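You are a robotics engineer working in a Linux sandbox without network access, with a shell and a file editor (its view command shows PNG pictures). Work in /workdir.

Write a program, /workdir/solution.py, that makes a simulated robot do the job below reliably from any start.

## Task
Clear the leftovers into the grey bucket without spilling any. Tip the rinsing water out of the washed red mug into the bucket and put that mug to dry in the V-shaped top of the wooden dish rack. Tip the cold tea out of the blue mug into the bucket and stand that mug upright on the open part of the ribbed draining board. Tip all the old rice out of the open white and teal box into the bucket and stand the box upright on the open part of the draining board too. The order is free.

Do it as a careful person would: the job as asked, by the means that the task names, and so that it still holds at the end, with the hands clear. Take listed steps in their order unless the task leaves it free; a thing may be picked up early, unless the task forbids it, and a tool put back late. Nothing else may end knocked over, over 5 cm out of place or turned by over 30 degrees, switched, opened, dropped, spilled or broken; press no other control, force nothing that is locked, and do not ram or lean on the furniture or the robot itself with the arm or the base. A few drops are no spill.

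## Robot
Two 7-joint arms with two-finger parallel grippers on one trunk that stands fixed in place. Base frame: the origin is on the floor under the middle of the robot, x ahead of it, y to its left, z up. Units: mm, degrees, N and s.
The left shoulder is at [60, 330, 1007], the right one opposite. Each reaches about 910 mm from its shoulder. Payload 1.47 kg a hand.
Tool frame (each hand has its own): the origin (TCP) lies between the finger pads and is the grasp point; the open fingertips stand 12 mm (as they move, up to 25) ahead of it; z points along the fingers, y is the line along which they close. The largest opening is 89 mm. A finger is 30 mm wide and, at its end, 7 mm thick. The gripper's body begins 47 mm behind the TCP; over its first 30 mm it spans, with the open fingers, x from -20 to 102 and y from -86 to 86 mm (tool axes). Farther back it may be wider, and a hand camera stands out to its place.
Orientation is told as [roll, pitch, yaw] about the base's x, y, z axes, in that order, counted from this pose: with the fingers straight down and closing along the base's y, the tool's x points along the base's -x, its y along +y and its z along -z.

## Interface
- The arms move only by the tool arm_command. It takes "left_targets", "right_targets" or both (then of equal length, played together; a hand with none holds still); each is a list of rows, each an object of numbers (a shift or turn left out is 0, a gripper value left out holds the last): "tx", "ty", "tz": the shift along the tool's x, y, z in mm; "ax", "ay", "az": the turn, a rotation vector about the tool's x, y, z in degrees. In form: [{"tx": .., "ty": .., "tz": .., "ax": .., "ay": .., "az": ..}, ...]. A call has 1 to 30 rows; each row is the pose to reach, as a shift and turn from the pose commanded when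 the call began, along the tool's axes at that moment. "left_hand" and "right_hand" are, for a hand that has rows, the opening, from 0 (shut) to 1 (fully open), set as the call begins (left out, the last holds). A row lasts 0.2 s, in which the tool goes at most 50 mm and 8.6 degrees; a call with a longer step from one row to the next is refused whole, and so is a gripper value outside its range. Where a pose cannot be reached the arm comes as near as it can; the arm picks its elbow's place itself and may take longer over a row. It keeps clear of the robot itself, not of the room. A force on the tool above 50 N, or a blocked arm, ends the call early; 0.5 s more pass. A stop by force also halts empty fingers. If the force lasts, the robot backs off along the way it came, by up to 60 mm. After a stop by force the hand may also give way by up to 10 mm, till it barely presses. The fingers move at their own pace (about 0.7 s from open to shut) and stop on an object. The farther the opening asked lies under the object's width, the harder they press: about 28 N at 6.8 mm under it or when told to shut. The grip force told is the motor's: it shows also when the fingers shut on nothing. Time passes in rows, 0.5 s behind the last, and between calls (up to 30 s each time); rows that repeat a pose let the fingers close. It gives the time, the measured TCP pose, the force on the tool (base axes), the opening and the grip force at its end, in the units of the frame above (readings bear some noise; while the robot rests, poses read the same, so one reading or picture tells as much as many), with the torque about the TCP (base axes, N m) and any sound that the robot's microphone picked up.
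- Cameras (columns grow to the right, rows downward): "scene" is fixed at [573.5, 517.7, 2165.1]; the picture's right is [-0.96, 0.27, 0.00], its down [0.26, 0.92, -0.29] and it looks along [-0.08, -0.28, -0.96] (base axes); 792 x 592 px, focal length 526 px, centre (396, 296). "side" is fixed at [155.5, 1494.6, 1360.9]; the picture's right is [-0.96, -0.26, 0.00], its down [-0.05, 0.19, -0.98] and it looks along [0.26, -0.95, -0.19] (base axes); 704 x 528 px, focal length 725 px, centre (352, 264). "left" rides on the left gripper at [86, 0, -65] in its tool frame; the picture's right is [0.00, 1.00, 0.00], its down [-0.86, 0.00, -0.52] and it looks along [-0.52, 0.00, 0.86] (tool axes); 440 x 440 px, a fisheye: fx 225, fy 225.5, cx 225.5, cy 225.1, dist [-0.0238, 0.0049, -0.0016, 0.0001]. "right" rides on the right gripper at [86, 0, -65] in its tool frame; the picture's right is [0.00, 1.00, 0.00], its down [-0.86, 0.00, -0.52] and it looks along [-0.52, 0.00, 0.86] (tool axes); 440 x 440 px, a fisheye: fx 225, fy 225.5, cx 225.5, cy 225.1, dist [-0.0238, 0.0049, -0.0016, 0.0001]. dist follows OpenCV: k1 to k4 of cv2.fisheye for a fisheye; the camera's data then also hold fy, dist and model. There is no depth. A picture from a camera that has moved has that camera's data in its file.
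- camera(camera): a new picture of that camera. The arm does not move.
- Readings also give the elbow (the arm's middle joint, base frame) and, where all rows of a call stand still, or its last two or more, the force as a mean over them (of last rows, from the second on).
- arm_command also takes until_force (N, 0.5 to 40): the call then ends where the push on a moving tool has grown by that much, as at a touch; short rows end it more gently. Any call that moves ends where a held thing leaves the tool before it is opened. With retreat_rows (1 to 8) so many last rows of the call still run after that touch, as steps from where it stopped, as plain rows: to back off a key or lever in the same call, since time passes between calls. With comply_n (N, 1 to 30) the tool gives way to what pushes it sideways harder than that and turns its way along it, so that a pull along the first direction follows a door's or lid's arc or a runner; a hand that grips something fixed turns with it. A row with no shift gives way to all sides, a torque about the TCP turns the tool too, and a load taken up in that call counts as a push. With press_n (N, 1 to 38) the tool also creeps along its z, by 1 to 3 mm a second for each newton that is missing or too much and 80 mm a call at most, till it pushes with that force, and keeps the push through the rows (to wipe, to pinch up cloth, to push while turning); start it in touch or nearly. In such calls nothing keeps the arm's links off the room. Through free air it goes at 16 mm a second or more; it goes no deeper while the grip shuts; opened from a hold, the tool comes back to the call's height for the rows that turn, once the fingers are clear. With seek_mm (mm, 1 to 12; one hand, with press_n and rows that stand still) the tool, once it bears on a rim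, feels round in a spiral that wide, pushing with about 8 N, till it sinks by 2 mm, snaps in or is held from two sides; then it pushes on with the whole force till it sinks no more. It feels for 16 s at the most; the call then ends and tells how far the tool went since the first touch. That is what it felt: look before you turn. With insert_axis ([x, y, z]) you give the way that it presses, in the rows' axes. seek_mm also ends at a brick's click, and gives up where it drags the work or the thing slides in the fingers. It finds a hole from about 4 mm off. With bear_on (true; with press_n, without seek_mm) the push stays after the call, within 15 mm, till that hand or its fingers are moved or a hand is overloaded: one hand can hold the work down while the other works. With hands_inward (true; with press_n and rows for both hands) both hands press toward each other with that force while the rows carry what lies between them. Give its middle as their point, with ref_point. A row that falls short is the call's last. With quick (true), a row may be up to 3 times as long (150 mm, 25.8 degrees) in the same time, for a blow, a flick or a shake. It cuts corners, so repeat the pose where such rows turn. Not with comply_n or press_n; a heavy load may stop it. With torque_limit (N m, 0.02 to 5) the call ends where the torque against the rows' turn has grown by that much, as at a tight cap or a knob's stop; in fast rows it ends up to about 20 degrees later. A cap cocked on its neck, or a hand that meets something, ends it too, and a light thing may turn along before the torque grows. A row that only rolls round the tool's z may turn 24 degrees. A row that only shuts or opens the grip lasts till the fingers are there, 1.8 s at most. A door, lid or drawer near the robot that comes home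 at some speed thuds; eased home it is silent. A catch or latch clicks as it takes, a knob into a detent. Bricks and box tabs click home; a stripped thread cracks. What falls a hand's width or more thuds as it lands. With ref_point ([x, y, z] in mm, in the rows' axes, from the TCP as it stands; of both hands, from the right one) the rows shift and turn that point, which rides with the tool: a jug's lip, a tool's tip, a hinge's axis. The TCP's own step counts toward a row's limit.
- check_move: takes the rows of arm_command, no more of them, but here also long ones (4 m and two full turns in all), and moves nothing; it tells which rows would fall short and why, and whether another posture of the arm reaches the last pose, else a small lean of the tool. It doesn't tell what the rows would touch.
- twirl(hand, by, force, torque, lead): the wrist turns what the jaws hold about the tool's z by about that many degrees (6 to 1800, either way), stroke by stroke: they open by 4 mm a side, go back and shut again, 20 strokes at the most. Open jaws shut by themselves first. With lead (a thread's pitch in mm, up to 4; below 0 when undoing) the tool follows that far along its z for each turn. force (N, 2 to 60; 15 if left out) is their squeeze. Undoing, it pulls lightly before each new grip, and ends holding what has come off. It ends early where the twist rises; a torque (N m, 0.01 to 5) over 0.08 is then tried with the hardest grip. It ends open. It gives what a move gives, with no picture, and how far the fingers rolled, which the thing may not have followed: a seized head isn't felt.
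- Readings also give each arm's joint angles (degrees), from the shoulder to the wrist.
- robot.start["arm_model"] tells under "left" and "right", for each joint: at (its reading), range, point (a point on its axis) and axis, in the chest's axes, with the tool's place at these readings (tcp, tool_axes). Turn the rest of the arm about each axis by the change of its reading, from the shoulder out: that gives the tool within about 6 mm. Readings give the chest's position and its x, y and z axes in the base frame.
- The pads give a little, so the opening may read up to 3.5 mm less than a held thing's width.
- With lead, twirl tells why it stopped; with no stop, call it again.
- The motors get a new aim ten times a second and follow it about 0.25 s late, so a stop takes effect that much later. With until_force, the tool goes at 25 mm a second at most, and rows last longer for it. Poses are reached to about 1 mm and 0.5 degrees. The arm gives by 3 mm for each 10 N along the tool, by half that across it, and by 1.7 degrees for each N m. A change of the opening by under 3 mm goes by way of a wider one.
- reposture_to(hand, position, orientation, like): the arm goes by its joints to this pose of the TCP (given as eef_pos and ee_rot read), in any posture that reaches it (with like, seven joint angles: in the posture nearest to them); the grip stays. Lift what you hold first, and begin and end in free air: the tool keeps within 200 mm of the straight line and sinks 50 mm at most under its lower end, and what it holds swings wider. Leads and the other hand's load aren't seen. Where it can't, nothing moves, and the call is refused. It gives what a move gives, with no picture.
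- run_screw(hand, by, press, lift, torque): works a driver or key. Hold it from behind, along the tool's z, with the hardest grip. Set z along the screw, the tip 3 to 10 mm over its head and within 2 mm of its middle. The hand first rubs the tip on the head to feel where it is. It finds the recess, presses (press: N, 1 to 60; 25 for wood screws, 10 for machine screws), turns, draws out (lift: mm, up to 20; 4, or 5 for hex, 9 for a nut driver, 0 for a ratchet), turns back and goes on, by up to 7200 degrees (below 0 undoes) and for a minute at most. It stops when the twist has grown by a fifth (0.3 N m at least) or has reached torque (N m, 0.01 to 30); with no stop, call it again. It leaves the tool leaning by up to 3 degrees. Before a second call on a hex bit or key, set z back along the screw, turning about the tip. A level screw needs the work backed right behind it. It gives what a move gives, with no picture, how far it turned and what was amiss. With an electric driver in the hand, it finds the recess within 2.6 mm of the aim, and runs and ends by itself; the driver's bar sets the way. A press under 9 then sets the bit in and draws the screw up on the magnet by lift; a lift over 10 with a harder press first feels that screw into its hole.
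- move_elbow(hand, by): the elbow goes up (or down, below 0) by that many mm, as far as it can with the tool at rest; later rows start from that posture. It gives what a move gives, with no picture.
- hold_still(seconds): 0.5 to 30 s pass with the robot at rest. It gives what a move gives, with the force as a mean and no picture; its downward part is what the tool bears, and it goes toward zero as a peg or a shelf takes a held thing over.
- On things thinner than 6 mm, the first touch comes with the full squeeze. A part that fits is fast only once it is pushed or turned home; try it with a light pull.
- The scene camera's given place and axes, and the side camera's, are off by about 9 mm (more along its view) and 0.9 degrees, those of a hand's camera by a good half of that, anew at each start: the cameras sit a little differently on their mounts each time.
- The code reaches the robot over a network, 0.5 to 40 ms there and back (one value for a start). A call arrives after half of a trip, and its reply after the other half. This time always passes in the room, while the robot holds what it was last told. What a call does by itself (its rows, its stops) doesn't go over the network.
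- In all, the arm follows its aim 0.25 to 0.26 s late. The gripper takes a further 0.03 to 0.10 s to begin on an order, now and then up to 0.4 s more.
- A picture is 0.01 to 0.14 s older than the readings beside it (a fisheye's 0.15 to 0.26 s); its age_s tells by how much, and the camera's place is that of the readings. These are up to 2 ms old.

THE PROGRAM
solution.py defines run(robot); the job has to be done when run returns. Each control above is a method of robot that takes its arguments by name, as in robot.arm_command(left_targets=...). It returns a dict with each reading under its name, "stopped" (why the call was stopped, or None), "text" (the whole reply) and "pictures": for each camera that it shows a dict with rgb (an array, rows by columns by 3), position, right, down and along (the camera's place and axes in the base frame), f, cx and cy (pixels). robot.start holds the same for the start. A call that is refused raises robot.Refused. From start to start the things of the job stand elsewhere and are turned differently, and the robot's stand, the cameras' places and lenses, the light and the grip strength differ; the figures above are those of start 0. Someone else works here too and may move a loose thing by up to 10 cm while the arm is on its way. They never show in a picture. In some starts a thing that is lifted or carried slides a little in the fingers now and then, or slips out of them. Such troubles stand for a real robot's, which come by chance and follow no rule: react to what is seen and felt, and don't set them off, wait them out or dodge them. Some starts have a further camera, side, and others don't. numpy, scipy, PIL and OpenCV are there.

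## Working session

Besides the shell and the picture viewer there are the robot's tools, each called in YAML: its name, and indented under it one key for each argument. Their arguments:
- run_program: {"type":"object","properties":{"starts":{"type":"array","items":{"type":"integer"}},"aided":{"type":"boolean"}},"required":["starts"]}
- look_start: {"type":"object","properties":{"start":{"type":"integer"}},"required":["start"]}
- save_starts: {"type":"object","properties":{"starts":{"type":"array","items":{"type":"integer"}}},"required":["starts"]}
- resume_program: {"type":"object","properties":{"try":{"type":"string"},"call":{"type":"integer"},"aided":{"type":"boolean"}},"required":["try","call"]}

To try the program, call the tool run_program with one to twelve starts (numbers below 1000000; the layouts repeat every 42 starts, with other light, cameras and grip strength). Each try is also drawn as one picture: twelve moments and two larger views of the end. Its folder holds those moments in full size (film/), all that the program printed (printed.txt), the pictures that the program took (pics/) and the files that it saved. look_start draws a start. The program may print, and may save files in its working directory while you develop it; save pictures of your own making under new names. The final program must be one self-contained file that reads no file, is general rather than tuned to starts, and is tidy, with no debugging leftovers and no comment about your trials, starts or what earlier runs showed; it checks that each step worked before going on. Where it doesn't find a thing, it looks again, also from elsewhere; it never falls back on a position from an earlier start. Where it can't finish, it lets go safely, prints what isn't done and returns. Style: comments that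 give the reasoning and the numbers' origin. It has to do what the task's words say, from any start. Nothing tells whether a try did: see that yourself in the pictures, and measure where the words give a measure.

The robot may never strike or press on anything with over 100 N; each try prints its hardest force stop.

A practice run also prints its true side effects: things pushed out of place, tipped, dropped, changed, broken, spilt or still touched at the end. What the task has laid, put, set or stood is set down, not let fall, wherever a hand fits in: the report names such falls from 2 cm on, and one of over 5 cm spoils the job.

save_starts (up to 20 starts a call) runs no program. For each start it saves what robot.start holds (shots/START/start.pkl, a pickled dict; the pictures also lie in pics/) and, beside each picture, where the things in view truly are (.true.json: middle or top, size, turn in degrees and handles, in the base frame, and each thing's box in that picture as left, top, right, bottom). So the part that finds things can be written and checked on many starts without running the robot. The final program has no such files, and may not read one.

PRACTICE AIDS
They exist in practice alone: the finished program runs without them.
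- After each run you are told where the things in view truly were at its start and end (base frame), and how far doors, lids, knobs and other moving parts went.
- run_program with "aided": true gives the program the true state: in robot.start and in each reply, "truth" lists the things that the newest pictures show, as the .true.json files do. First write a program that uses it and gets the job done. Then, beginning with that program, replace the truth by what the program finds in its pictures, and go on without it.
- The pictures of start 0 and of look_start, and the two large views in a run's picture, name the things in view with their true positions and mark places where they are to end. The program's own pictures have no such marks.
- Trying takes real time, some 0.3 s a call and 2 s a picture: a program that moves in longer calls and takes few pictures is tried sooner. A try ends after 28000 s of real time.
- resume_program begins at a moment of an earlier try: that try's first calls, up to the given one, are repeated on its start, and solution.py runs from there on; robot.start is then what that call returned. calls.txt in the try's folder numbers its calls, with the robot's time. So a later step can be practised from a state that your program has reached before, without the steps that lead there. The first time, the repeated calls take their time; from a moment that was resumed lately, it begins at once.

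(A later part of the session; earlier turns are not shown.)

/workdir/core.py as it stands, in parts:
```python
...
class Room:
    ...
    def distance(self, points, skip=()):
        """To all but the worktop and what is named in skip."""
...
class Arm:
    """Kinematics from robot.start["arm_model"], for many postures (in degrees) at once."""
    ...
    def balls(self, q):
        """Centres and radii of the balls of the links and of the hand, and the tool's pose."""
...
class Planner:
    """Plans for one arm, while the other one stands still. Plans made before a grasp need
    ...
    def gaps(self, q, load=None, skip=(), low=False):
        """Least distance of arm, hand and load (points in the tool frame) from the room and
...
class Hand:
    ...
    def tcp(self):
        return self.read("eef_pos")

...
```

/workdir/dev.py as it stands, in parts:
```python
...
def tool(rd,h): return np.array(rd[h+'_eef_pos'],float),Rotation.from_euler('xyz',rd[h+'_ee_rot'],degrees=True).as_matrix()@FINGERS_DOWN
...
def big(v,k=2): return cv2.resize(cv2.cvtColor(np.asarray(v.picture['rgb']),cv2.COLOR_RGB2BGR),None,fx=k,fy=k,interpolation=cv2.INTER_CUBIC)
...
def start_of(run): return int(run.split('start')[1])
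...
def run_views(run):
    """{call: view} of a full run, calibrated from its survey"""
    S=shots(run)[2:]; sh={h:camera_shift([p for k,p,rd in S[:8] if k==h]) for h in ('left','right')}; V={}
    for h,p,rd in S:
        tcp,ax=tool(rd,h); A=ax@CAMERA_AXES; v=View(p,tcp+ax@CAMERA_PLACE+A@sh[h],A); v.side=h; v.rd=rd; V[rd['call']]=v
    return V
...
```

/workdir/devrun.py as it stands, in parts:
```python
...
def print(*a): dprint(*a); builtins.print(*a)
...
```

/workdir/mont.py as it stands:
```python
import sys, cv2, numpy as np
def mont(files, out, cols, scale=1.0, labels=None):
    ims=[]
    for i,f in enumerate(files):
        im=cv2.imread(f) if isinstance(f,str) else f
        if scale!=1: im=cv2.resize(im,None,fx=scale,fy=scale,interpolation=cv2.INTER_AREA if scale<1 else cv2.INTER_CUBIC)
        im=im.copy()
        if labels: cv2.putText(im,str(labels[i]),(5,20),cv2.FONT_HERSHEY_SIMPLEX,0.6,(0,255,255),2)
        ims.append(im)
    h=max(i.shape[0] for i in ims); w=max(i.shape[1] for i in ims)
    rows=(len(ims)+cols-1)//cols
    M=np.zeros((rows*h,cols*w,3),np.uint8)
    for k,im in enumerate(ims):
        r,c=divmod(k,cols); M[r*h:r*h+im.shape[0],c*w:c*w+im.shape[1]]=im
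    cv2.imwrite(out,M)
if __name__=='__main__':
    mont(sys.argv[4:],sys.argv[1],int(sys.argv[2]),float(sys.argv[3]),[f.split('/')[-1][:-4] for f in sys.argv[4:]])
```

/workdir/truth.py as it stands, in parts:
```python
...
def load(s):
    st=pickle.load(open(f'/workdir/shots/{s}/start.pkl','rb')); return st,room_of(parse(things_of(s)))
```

```bash
cd /workdir
grep -H moved runs/011*/dev.txt | cut -c10-200; echo; sed -n '/plan rice/,$p' runs/011_start11/dev.txt | cut -c1-170
```

```text
start0/dev.txt:  [moved] 57 red [ 602. -416. 1120.] -90.0 89 -> [ 602. -419. 1108.] -88.0 86 L [226.1, 445.3, 1218.9] R [569.2, -403.2, 1107.3]
start0/dev.txt:  [moved] 58 red [ 602. -419. 1108.] -88.0 86 -> [ 599. -419. 1107.] -91.0 89 L [226.2, 445.3, 1218.9] R [504.1, -403.2, 1174.8]
start0/dev.txt:REFUSED reposture_to it found no way there; nothing moved
start0/dev.txt:Stopped: it found no way there; nothing moved
start10/dev.txt:  [moved] 84 red [ 549. -442. 1114.] 88.0 89 -> [ 547. -447. 1108.] 87.0 89 L [224.6, 444.5, 1219.0] R [520.2, -453.3, 1107.0]
start11/dev.txt:  [moved] 78 red [ 533. -457. 1121.] 17.0 89 -> [ 531. -457. 1112.] -38.0 89 L [225.8, 445.7, 1219.4] R [502.6, -456.1, 1109.0]
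start11/dev.txt:  [moved] 147 bucket [520. 145. 869.] -3.0 0 -> [532.  92. 888.] 1.0 13 L [472.4, 171.1, 1185.8] R [257.9, -294.8, 1219.3]
start11/dev.txt:  [moved] 150 bucket [532.  92. 888.] 1.0 13 -> [525. 126. 869.] 0.0 0 L [475.1, 162.2, 1171.1] R [258.3, -294.9, 1219.1]
start11/dev.txt:  [moved] 150 fragrant rice box [ 449.  205. 1099.] -17.0 39 -> [348. 426. 997.] 31.0 30 L [475.1, 162.2, 1171.1] R [258.3, -294.9, 1219.1]
start11/dev.txt:  [moved] 151 fragrant rice box [348. 426. 997.] 31.0 30 -> [316. 485. 931.] 28.0 93 L [475.2, 162.2, 1171.1] R [258.3, -295.0, 1219.1]
start12/dev.txt:  [moved] 78 red [ 519. -452. 1115.] 77.0 88 -> [ 516. -453. 1110.] 83.0 89 L [225.2, 445.3, 1219.0] R [489.6, -454.7, 1107.0]
start12/dev.txt:REFUSED reposture_to it found no way there; nothing moved
start12/dev.txt:Stopped with the rice box: it found no way there; nothing moved
start12/dev.txt:REFUSED arm_command row 1 steps farther than a row can; nothing moved
start12/dev.txt:Stopped: row 1 steps farther than a row can; nothing moved
start12/dev.txt:REFUSED reposture_to it found no way there; nothing moved
start12/dev.txt:Stopped with the rice box: it found no way there; nothing moved
start12/dev.txt:REFUSED reposture_to it found no way there; nothing moved
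start12/dev.txt:Stopped with the rice box: it found no way there; nothing moved
start4/dev.txt:  [moved] 80 red [ 484. -393. 1119.] 88.0 90 -> [ 484. -397. 1112.] 71.0 88 L [224.7, 445.6, 1218.9] R [455.6, -394.8, 1107.2]
start5/dev.txt:  [moved] 84 red [ 659. -404. 1122.] 10.0 87 -> [ 657. -408. 1112.] -79.0 89 L [225.0, 445.3, 1218.8] R [627.0, -404.4, 1108.3]
start6/dev.txt:  [moved] 84 red [ 484. -463. 1123.] -83.0 90 -> [ 484. -466. 1114.] -77.0 88 L [225.0, 445.4, 1219.5] R [454.0, -463.7, 1109.5]
start7/dev.txt:  [moved] 81 red [ 556. -403. 1126.] -22.0 54 -> [ 525. -405. 1110.] -90.0 89 L [225.5, 445.9, 1219.0] R [525.5, -397.8, 1144.3]
start7/dev.txt:  [moved] 116 blue [ 598. -123.  952.] 150.0 4 -> [ 601. -124.  952.] 150.0 1 L [608.9, -130.1, 987.9] R [258.4, -295.1, 1218.9]
start7/dev.txt:  [moved] 149 fragrant rice box [ 469. -138.  992.] -90.0 4 -> [ 469. -142.  989.] -90.0 1 L [469.0, -103.1, 1051.7] R [258.5, -295.1, 1218.9]
start8/dev.txt:REFUSED arm_command row 1 steps farther than a row can; nothing moved
start8/dev.txt:Stopped: row 1 steps farther than a row can; nothing moved
start8/dev.txt:REFUSED arm_command row 1 steps farther than a row can; nothing moved
start8/dev.txt:Stopped: row 1 steps farther than a row can; nothing moved
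start8/dev.txt:REFUSED arm_command row 1 steps farther than a row can; nothing moved
start8/dev.txt:Stopped: row 1 steps farther than a row can; nothing moved
start8/dev.txt:REFUSED arm_command row 1 steps farther than a row can; nothing moved
start8/dev.txt:Stopped: row 1 steps farther than a row can; nothing moved
start8/dev.txt:  [moved] 153 blue [ 617. -140.  953.] 135.0 5 -> [ 621. -142.  952.] 135.0 1 L [624.4, -147.6, 987.3] R [258.3, -295.0, 1219.0]
start9/dev.txt:  [moved] 56 red [ 498. -396. 1116.] 90.0 90 -> [ 497. -398. 1110.] 87.0 89 L [225.8, 445.6, 1219.3] R [469.7, -404.0, 1106.3]

123 t275 plan rice box [ 70.   0.  30. 135.   0.] 0.13 ['take', 'lift', 'to_bucket', 'tip', 'right', 'to_board', 'stand']
130 t292 find rice box (251.9,523.2,0.0) 0.32
The rice box is not where it was.
136 t301 find rice box (276.4,613.2,18.6) 0.45
136 t301 plan rice box [ 70.   0.  30. 135.   0.] 0.13 ['take', 'lift', 'to_bucket', 'tip', 'right', 'to_board', 'stand']
142 t312 find rice box (276.9,610.7,17.4) 0.49
146 t324 stage lift 41.2 88.5
  [moved] 147 bucket [520. 145. 869.] -3.0 0 -> [532.  92. 888.] 1.0 13 L [472.4, 171.1, 1185.8] R [257.9, -294.8, 1219.3]
147 t330 stage to_bucket 41.4 88.5
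149 t331 bucket (540.6,81.8,0.0) 0.07
  [moved] 150 bucket [532.  92. 888.] 1.0 13 -> [525. 126. 869.] 0.0 0 L [475.1, 162.2, 1171.1] R [258.3, -294.9, 1219.1]
  [moved] 150 fragrant rice box [ 449.  205. 1099.] -17.0 39 -> [348. 426. 997.] 31.0 30 L [475.1, 162.2, 1171.1] R [258.3, -294.9, 1219.1]
  [stopped] 150 arm_command stopped in row 4 (left hand): the held thing left the tool; the commanded pose is now the measured one
Stopped with the rice box: stopped in row 4 (left hand): the held thing left the tool; the commanded pose is now the measured one
  [moved] 151 fragrant rice box [348. 426. 997.] 31.0 30 -> [316. 485. 931.] 28.0 93 L [475.2, 162.2, 1171.1] R [258.3, -295.0, 1219.1]
158 t345 find rice box (599.6,348.5,32.2) 0.38
158 t345 plan rice box [ 62.   0.  30. 139.   0.] 0.20 ['take', 'lift', 'to_bucket', 'tip', 'right', 'to_board', 'stand']
162 t351 find rice box (661.9,444.0,35.4) 0.35
The rice box is not where it was.
165 t355 find rice box (690.4,554.0,49.0) 0.38
No way to take the rice box was found.
168 t388 find rice box (728.6,542.2,35.4) 0.37
No way to take the rice box was found.
171 t420 find rice box (701.6,564.5,51.0) 0.36
The red mug is emptied and in its place.
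The blue mug is emptied and in its place.
The rice box is not emptied.
```

```bash
cd /workdir && cat > held.py <<'E'
from dev import *
import sys
for run in sys.argv[1:]:
    log=pickle.load(open(f'runs/{run}/log.pkl','rb')); rd={}; last=None; print(run); line_=''
    for i,(t,k,o) in enumerate(log):
        rd.update(o)
        hs=[h for h in ('left','right') if rd[h+'_grip_force']>5]
        if not hs:
            if line_: print(line_); line_=''
            last=None; continue
        h=hs[0]; tcp,ax=tool(rd,h); T=[x for x in o.get('truth',[]) if x['name'] in('mug','fragrant rice box') and np.linalg.norm(np.array(x['centre'])-tcp)<170]
        if not T or t=='camera': continue
        x=min(T,key=lambda x:np.linalg.norm(np.array(x['centre'])-tcp)); c=(np.array(x['centre'])-tcp)@ax
        if last is None: line_=f" {h[0]} {x['name'][-3:]} c{i} {c.round()} w{rd[h+'_grip_width']} f{rd[h+'_grip_force']:.0f}"; c0=last=c
        elif np.linalg.norm(c-last)>4: line_+=f" |c{i} {(c-c0).round().astype(int)} t{x['tilt']} w{rd[h+'_grip_width']:.0f} z{tcp[2]:.0f}"; last=c
E
python3 held.py $(ls runs | grep -E '^01[01]') | sed 's/  */ /g' | grep -E '\||^0'
```

```text
010_start1
010_start2
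 l mug c103 [-6. 4. 35.] w79.4 f28 |c105 [-3 2 2] t1 w78 z1117
010_start3
 l box c142 [-36. -0. 47.] w46.8 f27 |c143 [-5 0 2] t0 w47 z1183
011_start0
 r mug c40 [32. 11. 10.] w79.1 f28 |c42 [1 3 4] t1 w78 z1118
 l box c193 [-35. 0. 49.] w47.0 f27 |c194 [-6 0 2] t1 w47 z1182 |c195 [-11 1 6] t1 w47 z1180
011_start10
011_start11
 l box c145 [-38. -0. 43.] w45.8 f26 |c146 [-47 1 5] t0 w41 z1176 |c147 [-56 -20 -44] t39 w41 z1186
011_start12
011_start4
011_start5
 r mug c43 [ 0. -54. 28.] w7.6 f28 |c46 [0 1 6] t2 w7 z1018
 r mug c67 [31. -1. 9.] w77.3 f28 |c73 [3 1 4] t58 w77 z1109
 l mug c105 [-7. -8. 33.] w78.0 f28 |c107 [-6 1 4] t1 w78 z1118 |c119 [-13 1 11] t0 w78 z1115
 l box c140 [-36. 1. 49.] w46.8 f28 |c142 [-8 0 3] t1 w47 z1181 |c153 [-11 0 6] t2 w47 z1176
011_start6
011_start7
 r mug c64 [-29. -2. 13.] w78.9 f27 |c72 [15 -1 19] t88 w79 z1117 |c78 [19 -2 22] t54 w79 z1142
 l mug c99 [-31. -0. 10.] w77.8 f28 |c113 [-4 0 6] t4 w78 z1113
 l box c132 [-35. 1. 50.] w46.5 f27 |c143 [-2 -1 4] t78 w46 z1107 |c144 [-1 0 9] t39 w46 z1162
011_start8
 l mug c136 [-31. 1. 11.] w77.5 f20 |c141 [-1 -1 4] t29 w78 z1122
 l box c167 [-35. -0. 49.] w47.2 f20 |c180 [-6 0 3] t1 w47 z1176
011_start9
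```

```bash
cd /workdir && cat > tr.py <<'E'
from dev import *
import sys
run,h,a,b=sys.argv[1],sys.argv[2],int(sys.argv[3]),int(sys.argv[4])
log=pickle.load(open(f'runs/{run}/log.pkl','rb')); rd={}
for i,(t,k,o) in enumerate(log):
    rd.update(o)
    if a<=i<=b and t!='camera':
        tcp,ax=tool(rd,h); T=[x for x in o.get('truth',[]) if x['name'] in('mug','fragrant rice box')]
        x=min(T,key=lambda x:np.linalg.norm(np.array(x['centre'])-tcp)) if T else None
        print(i,t[:7],rd['time_s'],tcp.round(),'w',rd[h+'_grip_width'],rd[h+'_grip_force'],'F',rd[h+'_force'],'q',np.round(rd[h+'_joint angles']).astype(int),*((x['centre'],x['tilt'],((np.array(x['centre'])-tcp)@ax).round()) if x else ()),(o.get('stopped') or '')[:60])
E
python3 tr.py 011_start11 left 143 150; python3 tr.py 011_start7 right 64 81; cat > t2.py <<'E'
from dev import *
V=run_views('011_start11'); W=run_views('011_start7'); print(list(V),list(W))
L=[V[130],V[142],V[149],V[158],W[67],W[76]] if 67 in W and 76 in W else [V[130],V[142],V[149],V[158]]+[W[c] for c in W if 64<c<80]
mont([big(v,1) for v in L],'v/a.png',3,1,[v.rd['call'] for v in L])
E
python3 t2.py
```

```text
143 arm_com 314.1 [ 163.  575. 1072.] w 88.9 0.0 F [0.2, -1.0, 0.5] q [ -67  -24  -52  150 -125  -70   52] [274.0, 609.0, 989.0] 0 [-38.   1. 138.] 
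144 arm_com 319.3 [ 248.  601. 1039.] w 88.9 0.0 F [1.8, -0.2, 0.3] q [ -56  -18  -48  157 -106  -60   40] [274.0, 609.0, 989.0] 0 [-38.  -0.  42.] 
145 arm_com 321.2 [ 248.  601. 1040.] w 45.8 26.4 F [0.0, 0.1, -0.2] q [ -56  -18  -48  157 -106  -60   40] [274.0, 609.0, 989.0] 0 [-38.  -0.  43.] 
146 arm_com 324.3 [ 249.  602. 1176.] w 41.2 27.2 F [0.2, 0.2, -0.4] q [ -61  -29  -32  134 -119  -63   78] [264.0, 607.0, 1080.0] 0 [-85.   0.  47.] 
147 arm_com 329.6 [ 472.  171. 1186.] w 41.4 28.0 F [-4.6, 8.4, 11.4] q [-42 -42  28 136 -95 -44 100] [448.0, 205.0, 1099.0] 39 [-94. -20.  -1.] 
148 hold_st 330.7 [ 473.  170. 1185.] w 41.8 27.6 F [-4.4, 7.7, 8.8] q [-42 -42  28 136 -94 -44 100] [449.0, 205.0, 1099.0] 39 [-94. -21.  -1.] 
150 arm_com 332.2 [ 475.  162. 1171.] w 0.3 22.1 F [0.8, -0.9, 0.6] q [-41 -41  28 141 -86 -44  90] [348.0, 426.0, 997.0] 30 [-239. -191. -149.] stopped in row 4 (left hand): the held thing left the tool; 
64 arm_com 138.5 [ 502. -121.  980.] w 78.9 27.3 F [0.2, -0.1, -0.2] q [ 40  -8  -2 135 -61  46 103] [493.0, -114.0, 951.0] 1 [-29.  -2.  13.] 
65 arm_com 141.7 [ 501. -120. 1118.] w 78.9 28.2 F [0.4, -0.5, -4.0] q [ 41 -16   0 122 -48  60  84] [493.0, -113.0, 1089.0] 1 [-28.  -3.  13.] 
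66 arm_com 144.8 [ 539.  123. 1117.] w 78.9 28.1 F [-1.4, 0.0, -3.0] q [ 44   9   4  99 -38  36  54] [528.0, 123.0, 1089.0] 1 [-28.  -3.  12.] 
67 hold_st 145.9 [ 539.  123. 1117.] w 78.9 27.6 F [-0.3, -0.1, -3.4] q [ 44   9   4  99 -38  37  54] [528.0, 122.0, 1089.0] 1 [-28.  -2.  12.] 
69 arm_com 150.3 [ 573.  106. 1123.] w 78.9 27.8 F [-1.1, 0.9, -3.8] q [ 40   9   4 101 -49  29  19] [574.0, 88.0, 1098.0] 33 [-29.  -2.  12.] 
70 arm_com 154.4 [ 594.   99. 1105.] w 78.9 27.6 F [-0.3, -0.2, -2.7] q [ 38  11   2 103 -67  21  -6] [609.0, 75.0, 1094.0] 66 [-28.  -3.  12.] 
71 arm_com 158.6 [ 604.  110. 1090.] w 78.9 28.1 F [-0.2, -0.5, -2.4] q [ 44  14  -4 101 -90  20 -26] [627.0, 91.0, 1098.0] 97 [-28.  -3.  12.] 
72 arm_com 162.7 [ 600.  134. 1117.] w 78.9 27.7 F [-0.7, 0.0, -3.1] q [ 47  15  -4  98 -98  24 -60] [634.0, 138.0, 1119.0] 88 [-13.  -4.  32.] 
73 hold_st 166.2 [ 600.  134. 1117.] w 78.9 27.8 F [0.0, -0.3, -2.9] q [ 47  15  -4  98 -98  24 -60] [634.0, 138.0, 1119.0] 88 [-13.  -3.  32.] 
74 arm_com 169.1 [ 488.  -22. 1237.] w 78.9 27.5 F [0.0, 0.1, -2.9] q [  50  -23   -8  121  -46   33 -117] [522.0, -18.0, 1231.0] 74 [-13.  -4.  32.] 
75 arm_com 173.4 [ 529. -396. 1236.] w 78.9 28.0 F [0.0, 0.6, -2.1] q [  48  -41  -38  117  -38   55 -159] [560.0, -402.0, 1223.0] 59 [-13.  -4.  31.] 
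76 hold_st 174.6 [ 529. -396. 1236.] w 78.9 28.0 F [-0.6, -0.5, -3.7] q [  48  -41  -38  117  -38   55 -159] [560.0, -402.0, 1223.0] 59 [-13.  -4.  31.] 
78 arm_com 178.2 [ 525. -399. 1142.] w 78.9 27.9 F [-8.2, -2.7, 9.5] q [  44  -44  -42  134  -46   41 -153] [556.0, -404.0, 1124.0] 54 [-10.  -4.  34.] 
79 arm_com 179.1 [ 525. -399. 1141.] w 78.9 28.4 F [-1.0, -0.4, -2.3] q [  44  -44  -42  134  -46   41 -154] [556.0, -404.0, 1124.0] 55 [-10.  -4.  33.] stopped in row 1 (right hand): the force on the tool changed
80 arm_com 180.2 [ 526. -398. 1143.] w 78.9 28.0 F [0.2, -0.3, -3.0] q [  44  -44  -42  133  -45   43 -154] [556.0, -403.0, 1126.0] 54 [-10.  -4.  34.] 
81 arm_com 181.9 [ 526. -398. 1144.] w 83.9 0.1 F [0.3, 0.1, 0.0] q [  44  -44  -42  133  -45   43 -154] [525.0, -405.0, 1110.0] 89 [24. -7. 25.] 
[5, 9, 12, 16, 19, 24, 27, 30, 34, 50, 58, 65, 74, 85, 89, 98, 105, 123, 130, 136, 142, 149, 158, 162, 165, 168, 171] [5, 10, 13, 17, 20, 25, 28, 31, 37, 54, 61, 68, 77, 88, 96, 103, 121, 129, 136, 154]
```

View /workdir/v/a.png

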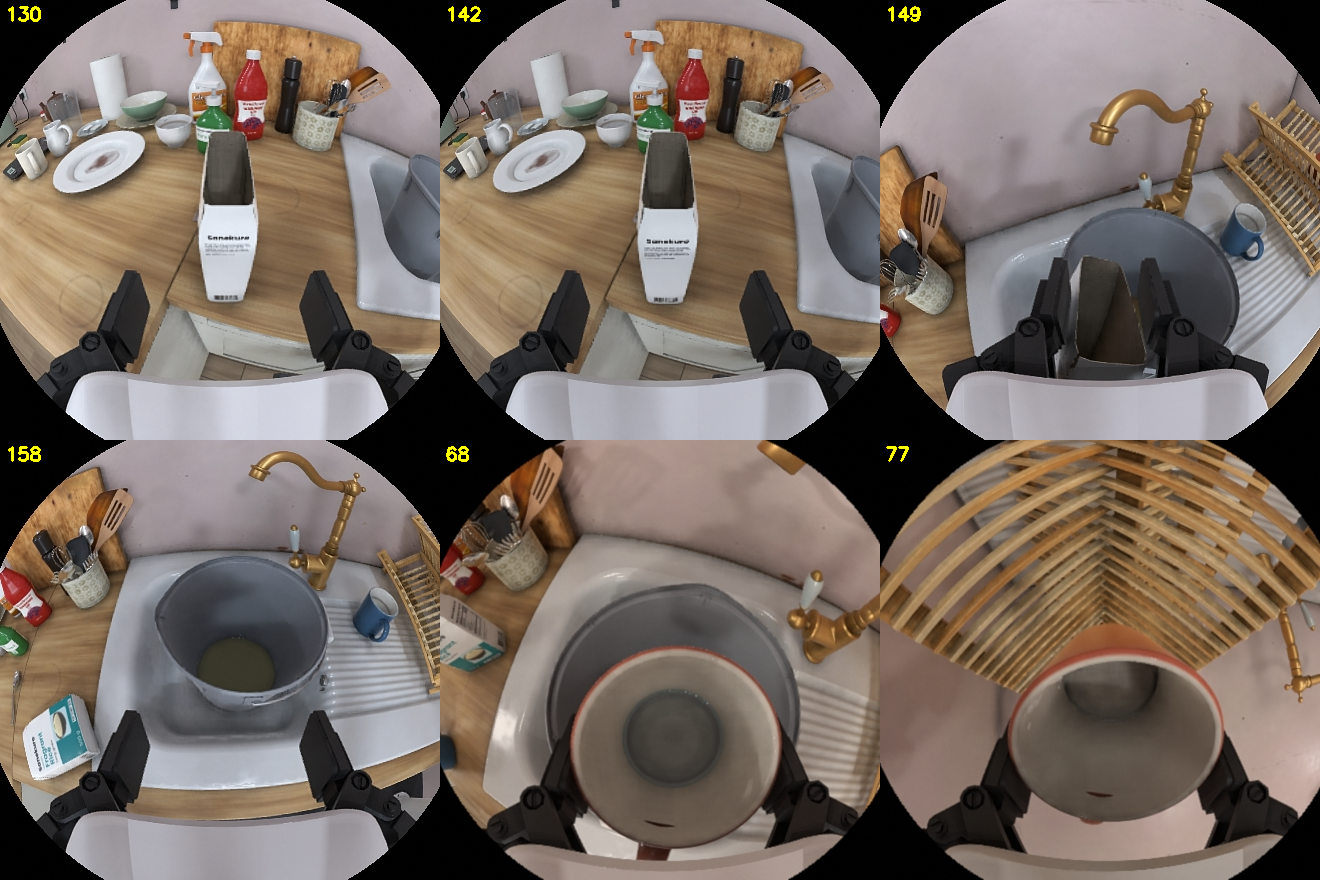

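```bash
cd /workdir && sed -n '9,22p' runs/011_start8/dev.txt | cut -c1-150; cat > calls.py <<'E'
from dev import *
import sys
run,h,a,b=sys.argv[1],sys.argv[2],int(sys.argv[3]),int(sys.argv[4])
log=pickle.load(open(f'runs/{run}/log.pkl','rb')); rd={}; st,room=load(start_of(run)); st=log[0][2]
for t in room.things: t.place=None
arm=Arm(st,h); P=Planner(arm,room,(np.full((1,3),5000.),np.ones(1)),0)
for i,(t,k,o) in enumerate(log):
    rd.update(o)
    if a<=i<=b and t in('reposture_to','arm_command'):
        q=np.array(rd[h+'_joint angles']); c,r,_,_=arm.balls(q[None]); d=room.distance(c[0])-r; d[:4]=999
        print(i,t[:3],np.round(rd[h+'_eef_pos']).astype(int),q.round().astype(int),np.round(k['like']-q).astype(int) if t=='reposture_to' else '',f'gap {P.gaps(q[None])[0]:.0f} b{d.argmin()}:{d.min():.0f}',np.round(rd[h+'_force']).astype(int),(o.get('stopped') or '')[:70])
E
python3 calls.py 011_start8 right 38 50; python3 - <<'E'
import pickle
log=pickle.load(open('/workdir/runs/011_start9/log.pkl','rb')); last=0
for i,(t,k,o) in enumerate(log):
    for x in o.get('truth',[]):
        if x['name']=='tap spout' and abs(x['now']-last)>0.5: print(i,t,x['now']); last=x['now']
E
cut -c1-120 runs/011_start9/dev.txt | sed -n '9,60p' | grep -E "plan|stage|down"
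```

```text
31 t32 plan red mug [ 20.   0.   0.  73. 180.] -0.40 ['take', 'hoist', 'shift', 'stand']
38 t71 find red mug (466.0,-166.0,42.0) 0.23 0.70
The red mug is not where it was.
42 t75 find red mug (482.7,-90.9,-58.5) 0.13 -0.41
45 t78 find red mug (468.0,-165.4,42.0) 0.22 2.30
  [stopped] 50 reposture_to stopped (right hand): the arm was blocked; the commanded pose is now the measured one
Stopped with the red mug: stopped (right hand): the arm was blocked; the commanded pose is now the measured one
REFUSED arm_command row 1 steps farther than a row can; nothing moved
Stopped: row 1 steps farther than a row can; nothing moved
51 t91 plan red mug [ 20.   0.   0.  73. 180.] -0.40 ['take', 'hoist', 'shift', 'stand']
56 t120 find red mug (465.3,-166.0,42.0) 0.23 0.68
The red mug is not where it was.
60 t125 find red mug (482.3,-91.6,-58.5) 0.13 -0.41
63 t128 find red mug (467.4,-165.4,42.0) 0.23 2.34
39 rep [ 437 -135 1127] [ 87   2 -55  88  -9 103 118] [ 2  1 -3  0  0  0  0] gap 113 b31:113 [-1  0 -1] 
40 rep [ 416 -123 1174] [104 -24 -48  98 -32  99  91] [ 1  0  0  0 -1  0  1] gap 140 b13:140 [0 0 0] 
43 rep [ 298  -32 1152] [105  -9 -21 108 -50 110 118] [0 0 0 0 0 0 0] gap 73 b19:73 [-1 -1  1] 
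46 rep [ 317 -122 1090] [ 83 -11  -9 121 -47 110 103] [ 4  0 -3  0  0  0  0] gap 110 b18:110 [0 0 0] 
47 rep [ 309 -220 1041] [ 66 -12  -2 134 -44 111  89] [ 3  0 -2  0  0  0  0] gap 76 b40:117 [0 0 0] 
48 rep [ 297 -297 1073] [ 43 -34   2 137 -35 106  62] [ 2  0 -1  0  0  1  1] gap 62 b31:62 [0 0 0] 
49 rep [ 264 -351 1106] [ 22 -55   5 140 -26 100  36] [ 2  0 -1  0 -1  1  1] gap 87 b31:87 [0 0 0] 
50 rep [ 267 -186 1145] [ 74 -64   5 148 -46  89  75] [-45 -20  19   8  38 -28 -34] gap 7 b13:7 [0 1 0] stopped (right hand): the arm was blocked; the commanded pose is now t
118 arm_command 13.0
31 t35 plan red mug [ 46.   0.   7.  76. 210.] -0.20 ['take', 'lift', 'to_bucket', 'tip', 'to_rack', 'lay']
39 t76 stage lift 89.0 78.2
40 t79 stage to_bucket 89.0 78.2
46 t95 stage tip 89.0 78.2
50 t110 stage to_rack 89.0 78.2
54 t120 down [ 0.5 -0.8  1.4] 89.0 78.2
71 t154 plan blue mug [ 46.   0.   4.  76. 200.] -0.22 ['take', 'lift', 'to_bucket', 'tip', 'right', 'to_board', 'stand'
79 t174 stage lift 78.7 88.4
80 t180 stage to_bucket 78.7 88.4
86 t196 stage tip 78.7 88.4
91 t211 stage right 78.7 88.4
92 t215 stage to_board 78.7 88.4
94 t222 down [-0.2 -0.7  1.2] 78.7 88.4
102 t237 plan rice box [ 62.   0.  30. 139.   0.] -0.03 ['take', 'lift', 'to_bucket', 'tip', 'right', 'to_board', 'stand
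111 t259 stage lift 46.8 88.4
112 t263 stage to_bucket 46.8 88.4
118 t282 stage tip 46.8 88.4
123 t298 stage right 46.8 88.4
124 t301 stage to_board 46.8 88.4
126 t309 down [-0.2  0.8 -0.8] 46.8 88.4
```

```bash
cd /workdir; ls; wc -l src/*.py
```

```text
__pycache__
body.py
both.sh
build.py
calls.py
core.py
dev.py
devlog.py
devrun.py
draw.py
exp3.py
exp4.py
held.py
kin.py
mont.py
o1.txt
o2.txt
pics
runs
shots
solution.py
src
start0
summ.py
t1.py
t2.py
t3.py
t4.py
t5.py
tr.py
truth.py
v
vis.py
xlib.py
   91 src/a_head.py
  204 src/b_shapes.py
  449 src/c_plan.py
  341 src/d_see.py
  116 src/e_act.py
  276 src/f_job.py
 1477 total
```

```bash
cd /workdir; cat src/a_head.py src/b_shapes.py
```

```text
import copy
from dataclasses import dataclass

import cv2
import numpy as np
from scipy.spatial.transform import Rotation

# Sizes of the things and of the kitchen (mm), measured in calibrated pictures.
COUNTER_Z = 904.0
MUG_RADIUS, MUG_HEIGHT = 39.0, 95.0
HANDLE_REACH, HANDLE_HEIGHT = 77.0, 55.0
BOX_LENGTH, BOX_WIDTH, BOX_HEIGHT = 115.0, 48.0, 170.0
BOX_MOUTH = (105.0, 36.0)
BUCKET_RADIUS, BUCKET_RIM_Z = 133.0, 1002.0
SEAT = (6.0, 191.0)       # a mug's axis in the V: toward the lower wing, and over the worktop
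BOARD_MIDDLE, BOARD_HALF = np.array([243.0, -575.0]), np.array([125.0, 100.0])
WORKTOP_MIDDLE, WORKTOP_HALF = np.array([130.0, 125.0]), np.array([165.0, 115.0])
BASIN_MIDDLE, RACK_MIDDLE = (265.0, -265.0, 0.0), (310.0, -850.0, 0.0)

NOTE = lambda *a: None


def sind(a):
    return np.sin(np.radians(a))


def cosd(a):
    return np.cos(np.radians(a))


def wrap(a):
    return (a + 180.0) % 360.0 - 180.0


def level(angle):
    """Level unit vectors with these headings."""
    angle = np.asarray(angle, float)
    return np.stack([cosd(angle), sind(angle), np.zeros_like(angle)], -1)


def turn(axis, angle):
    """Rotation matrices about one unit axis, for any array of angles in degrees."""
    k = np.cross(np.eye(3), axis)
    angle = np.asarray(angle, float)[..., None, None]
    return np.eye(3) + sind(angle) * k + (1 - cosd(angle)) * (k @ k)


X, Y, Z = np.eye(3)


def tool_axes(pose):
    """A pose is [x, y, z, heading, lean, roll]. The fingers lean from straight down toward
    the heading; at roll 0 they close level, with the camera on top. So whatever is held
    stays upright while only the place and the heading change."""
    return turn(Z, pose[..., 3]) @ turn(Y, -pose[..., 4]) @ turn(X, 180.0) @ turn(Z, pose[..., 5])


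def rotate(axes, points):
    return (axes @ points[..., None])[..., 0]


def ring(radius, z, count):
    return radius * level(np.arange(count) * 360.0 / count) + z * Z


def mesh(*values):
    """Every combination of the values, one to a row."""
    return np.stack(np.meshgrid(*values, indexing="ij"), -1).reshape(-1, len(values)).astype(float)


@dataclass
class Place:
    """Where something stands: the middle of its foot and its heading."""
    x: float
    y: float
    yaw: float = 0.0
    z: float = COUNTER_Z

    @property
    def point(self):
        return np.array([self.x, self.y, self.z])

    def outward(self, points):
        return np.asarray(points, float) @ turn(Z, self.yaw).T + self.point

    def inward(self, points):
        return (points - self.point) @ turn(Z, self.yaw)


    def apart(self, other):
        return np.hypot(self.x - other.x, self.y - other.y)

# --------------------------------------------------------------------------------------
# The arm and the room as shapes
# --------------------------------------------------------------------------------------

# Balls that cover the right arm's links in the outline of the side pictures: link, place
# from the shoulder with all joints at zero, radius. The left arm is its mirror image.
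LINK_BALLS = np.array([
    (0, 0, 0, -180, 52), (0, 0, 0, -90, 52), (0, 0, 0, 0, 56), (0, 0, 55, 0, 52),
    (1, 0, 95, 0, 50), (1, 0, 95, 62, 48), (1, 0, 95, 125, 48), (1, 0, 50, 125, 50),
    (1, 0, 0, 130, 52), (2, 0, 0, 200, 48), (2, 25, 0, 250, 48), (2, 52, 0, 293, 52),
    (2, 52, -45, 293, 48), (3, 52, -88, 293, 48), (3, 14, -88, 335, 46), (3, -25, -86, 375, 48),
    (3, -25, -45, 375, 46), (3, -25, 0, 375, 50), (3, -25, 0, 440, 45), (4, -25, 0, 500, 45),
    (4, -25, -45, 560, 42), (4, -25, -60, 636, 45), (5, -25, 10, 636, 48), (5, -101, 0, 636, 52),
    (5, -101, 0, 700, 45)], float)
SHOULDER, UPPER_ARM, WRIST = 4, 9, 19     # where these begin among the balls
# The same for the open hand in the tool frame: body, box on its back, camera and stalk,
# knuckles, and last the fingers.
HAND_BALLS = np.array(
    [(0, 0, -145, 44), (0, 18, -110, 40), (0, -18, -110, 40), (0, 28, -72, 28),
     (0, -28, -72, 28), (-42, 0, -97, 26), (86, 0, -65, 18), (58, 0, -90, 12)]
    + [(x, side * y, z, r) for x, y, z, r in
       ((0, 75, -68, 13), (0, 64, -48, 15), (0, 52, -25, 15), (8, 51, 2, 10), (-8, 51, 2, 10))
       for side in (1, -1)], float)
FINGER_BALLS = 6
CAMERA_PLACE = np.array([86.0, 0.0, -65.0])
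CAMERA_AXES = np.array([(0, -0.856, -0.517), (1, 0, 0), (0, -0.517, 0.856)])    # right, down, along

MUG_POINTS = np.vstack([ring(MUG_RADIUS, z, 8) for z in (0, MUG_HEIGHT / 2, MUG_HEIGHT)]
                       + [[(62, 0, 82), (HANDLE_REACH, 0, HANDLE_HEIGHT), (62, 0, 28)]])
BOX_POINTS = mesh([-0.5, 0, 0.5], [-0.5, 0.5], np.linspace(0, 1, 5)) * (BOX_LENGTH, BOX_WIDTH, BOX_HEIGHT)


@dataclass
class Thing:
    name: str
    hand: str
    colour: str
    is_mug: bool
    to_rack: bool = False
    place: Place = None
    emptied: bool = False
    done: bool = False
    tries: int = 0
    better_places: np.ndarray = None

    @property
    def height(self):
        return MUG_HEIGHT if self.is_mug else BOX_HEIGHT

    @property
    def width(self):
        return 2 * MUG_RADIUS if self.is_mug else BOX_WIDTH

    @property
    def points(self):
        return MUG_POINTS if self.is_mug else BOX_POINTS

    @property
    def tilt(self):
        """Liquid is out once the wall slopes; rice needs its 35 degrees of repose on top of
        the 13 by which the box narrows."""
        return 118.0 if self.is_mug else 145.0

    @property
    def home(self):
        """Middle and half size of the free surface on which the thing is expected."""
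        return (BOARD_MIDDLE, BOARD_HALF) if self.to_rack else (WORKTOP_MIDDLE, WORKTOP_HALF)

    @property
    def stages(self):
        pouring = () if self.emptied else ("to_bucket", "tip") if self.to_rack else ("to_bucket", "tip", "right")
        return ("take", "lift", *pouring, *(("to_rack", "lay") if self.to_rack else ("to_board", "stand")))


def block_distance(p, low, high):
    out = np.maximum(np.asarray(low, float) - p, p - np.asarray(high, float))
    return np.linalg.norm(np.maximum(out, 0), axis=-1) + np.minimum(out.max(-1), 0)


def corner_distance(a, b):
    return np.hypot(np.maximum(a, 0), np.maximum(b, 0)) + np.minimum(np.maximum(a, b), 0)


def post_distance(p, x, y, radius, top):
    return corner_distance(np.hypot(p[..., 0] - x, p[..., 1] - y) - radius, p[..., 2] - top)


def rod_distance(p, a, b):
    a, along = np.asarray(a, float), np.subtract(b, a)
    share = np.clip((p - a) @ along / (along @ along), 0, 1)
    return np.linalg.norm(p - a - share[..., None] * along, axis=-1)


class Room:
    """What has been found so far, and how far any point is from it."""

    def __init__(self, things):
        self.things = things
        self.sink = self.bucket = self.rack = None

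    def counter_distance(self, points):
        """The worktop is L-shaped; the sink's rim stands 9 mm above it."""
        p = self.sink.inward(points)
        return corner_distance(np.minimum(-55 - p[..., 0], 255 - p[..., 1]), p[..., 2] - 9)

    def rack_distance(self, points):
        """Seen along its V the rack is five boards, 24 mm thick: the near wing and its leg, the
        far wing and its leg, and the cup shelf. Their front ends differ a little."""
        p = self.rack.inward(points)
        boards = (((0, 124), (132, 235), -188), ((0, 135), (-130, 5), -188), ((0, 124), (-138, 277), -204),
                  ((0, 135), (128, 5), -204), ((95, 35), (178, 77), -182))
        return np.min([corner_distance(rod_distance(p[..., 1:], a, b) - 12, np.maximum(front - p[..., 0], p[..., 0] - 208))
                       for a, b, front in boards], 0)

    def thing_distance(self, thing, points):
        p = thing.place.inward(points)
        if not thing.is_mug:
            return block_distance(p, (-BOX_LENGTH / 2, -BOX_WIDTH / 2, 0),
                                  (BOX_LENGTH / 2, BOX_WIDTH / 2, BOX_HEIGHT))
        return np.minimum(post_distance(p, 0, 0, MUG_RADIUS, MUG_HEIGHT),
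                          block_distance(p, (0, -7, 20), (HANDLE_REACH, 7, 88)))

    def distance(self, points, skip=()):
        """To all but the worktop and what is named in skip."""
        p = self.sink.inward(points)
        found = [
            548 - p[..., 0], p[..., 1] + 1045,                          # the two walls
            block_distance(p, (440, -330, 400), (560, 900, 1000)),      # utensils on the wall
            post_distance(p, 425, -485, 24, 305),                       # tap: column,
            rod_distance(p, (428, -480, 70), (429, -395, 115)) - 32,    # lever
            rod_distance(p, (420, -480, 270), (402, -365, 262)) - 36,   # and spout
            post_distance(p, 445, 78, 78, 290),                         # crock of utensils
            post_distance(p, 470, 175, 32, 215),                        # pepper mill
            post_distance(p, 383, 255, 48, 230),                        # washing-up liquid
            post_distance(p, 286, 310, 38, 170),                        # soap
            block_distance(p, (485, 0, 0), (560, 900, 330)),            # chopping board
            block_distance(p, (350, 305, 0), (560, 900, 290)),          # spray bottle and roll
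            block_distance(p, (20, 350, 0), (560, 900, 80)),            # dishes
            post_distance(points, -140, 0, 45, 1500),                   # the robot's own mast
            block_distance(points, (-170, -110, 1430), (20, 110, 1600)),  # and head
            post_distance(points, self.bucket.x, self.bucket.y, BUCKET_RADIUS + 14, BUCKET_RIM_Z)]
        if "rack" not in skip:
            found.append(self.rack_distance(points))
        found += [self.thing_distance(thing, points) for thing in self.things
                  if thing.place is not None and thing.name not in skip]
        return np.min(found, 0)


class Arm:
    """Kinematics from robot.start["arm_model"], for many postures (in degrees) at once."""

    def __init__(self, start, hand):
        model = start["arm_model"][hand]
        chest, axes = np.array(start["chest position"]), np.array(start["chest axes"])
        self.low, self.high = np.array(model["range"], float).T
        self.pivots = np.array(model["point"]) @ axes + chest
        self.axes = np.array(model["axis"]) @ axes
        self.axes /= np.linalg.norm(self.axes, axis=1, keepdims=True)
        self.tcp = np.array(model["tcp"]) @ axes + chest
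        self.tool = (np.array(model["tool_axes"]) @ axes).T
        # Keep the model as it is with all joints at zero, where the balls are given.
        tcp, tool, pivots, axes, _ = self.forward(-np.array([model["at"]]))
        self.tcp, self.tool, self.pivots, self.axes = tcp[0], tool[0], pivots[0], axes[0]
        self.shoulder = self.pivots[0]
        self.links = self.shoulder + LINK_BALLS[:, 1:4] * (1, -1 if hand == "left" else 1, 1)

    def forward(self, q):
        frame, shift = np.tile(np.eye(3), (len(q), 1, 1)), np.zeros((len(q), 3))
        pivots, axes, frames = [], [], []
        for pivot, axis, angle in zip(self.pivots, self.axes, q.T):
            pivots.append(frame @ pivot + shift)
            axes.append(frame @ axis)
            frame = frame @ turn(axis, angle)
            shift = pivots[-1] - frame @ pivot
            frames.append((frame, shift))
        return (frame @ self.tcp + shift, frame @ self.tool,
                np.stack(pivots, 1), np.stack(axes, 1), frames)

    def solve(self, q, pose, rounds):
        """Least joint motion toward the poses, which is how the arm itself follows rows.
        Gives the postures, the miss in mm and how far each is from being singular."""
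        goal = tool_axes(pose)
        for count in range(rounds + 1):
            tcp, tool, pivots, axes, _ = self.forward(q)
            twist = Rotation.from_matrix(goal @ tool.transpose(0, 2, 1)).as_rotvec()
            # A radian counts as much as 300 mm, the length of a link.
            error = np.hstack([(pose[:, :3] - tcp) / 300, twist])
            size = np.linalg.norm(error, axis=1, keepdims=True)
            jacobian = np.concatenate([np.cross(axes, tcp[:, None] - pivots) / 300, axes], 2)
            gram = jacobian.transpose(0, 2, 1) @ jacobian
            if count == rounds:
                return q, size[:, 0] * 300, np.sqrt(np.abs(np.linalg.eigvalsh(gram)[:, 0]))
            error = error / np.maximum(size / 0.5, 1)
            step = jacobian @ np.linalg.solve(gram + 4e-4 * np.eye(6), error[..., None])
            q = np.clip(q + np.degrees(step[..., 0]), self.low, self.high)

    def balls(self, q):
        """Centres and radii of the balls of the links and of the hand, and the tool's pose."""
        tcp, tool, _, _, frames = self.forward(q)
        links = np.stack([frames[link][0] @ ball + frames[link][1]
                          for link, ball in zip(LINK_BALLS[:, 0].astype(int), self.links)], 1)
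        hand = HAND_BALLS[:, :3] @ tool.transpose(0, 2, 1) + tcp[:, None]
        return np.concatenate([links, hand], 1), np.r_[LINK_BALLS[:, 4], HAND_BALLS[:, 3]], tcp, tool
```

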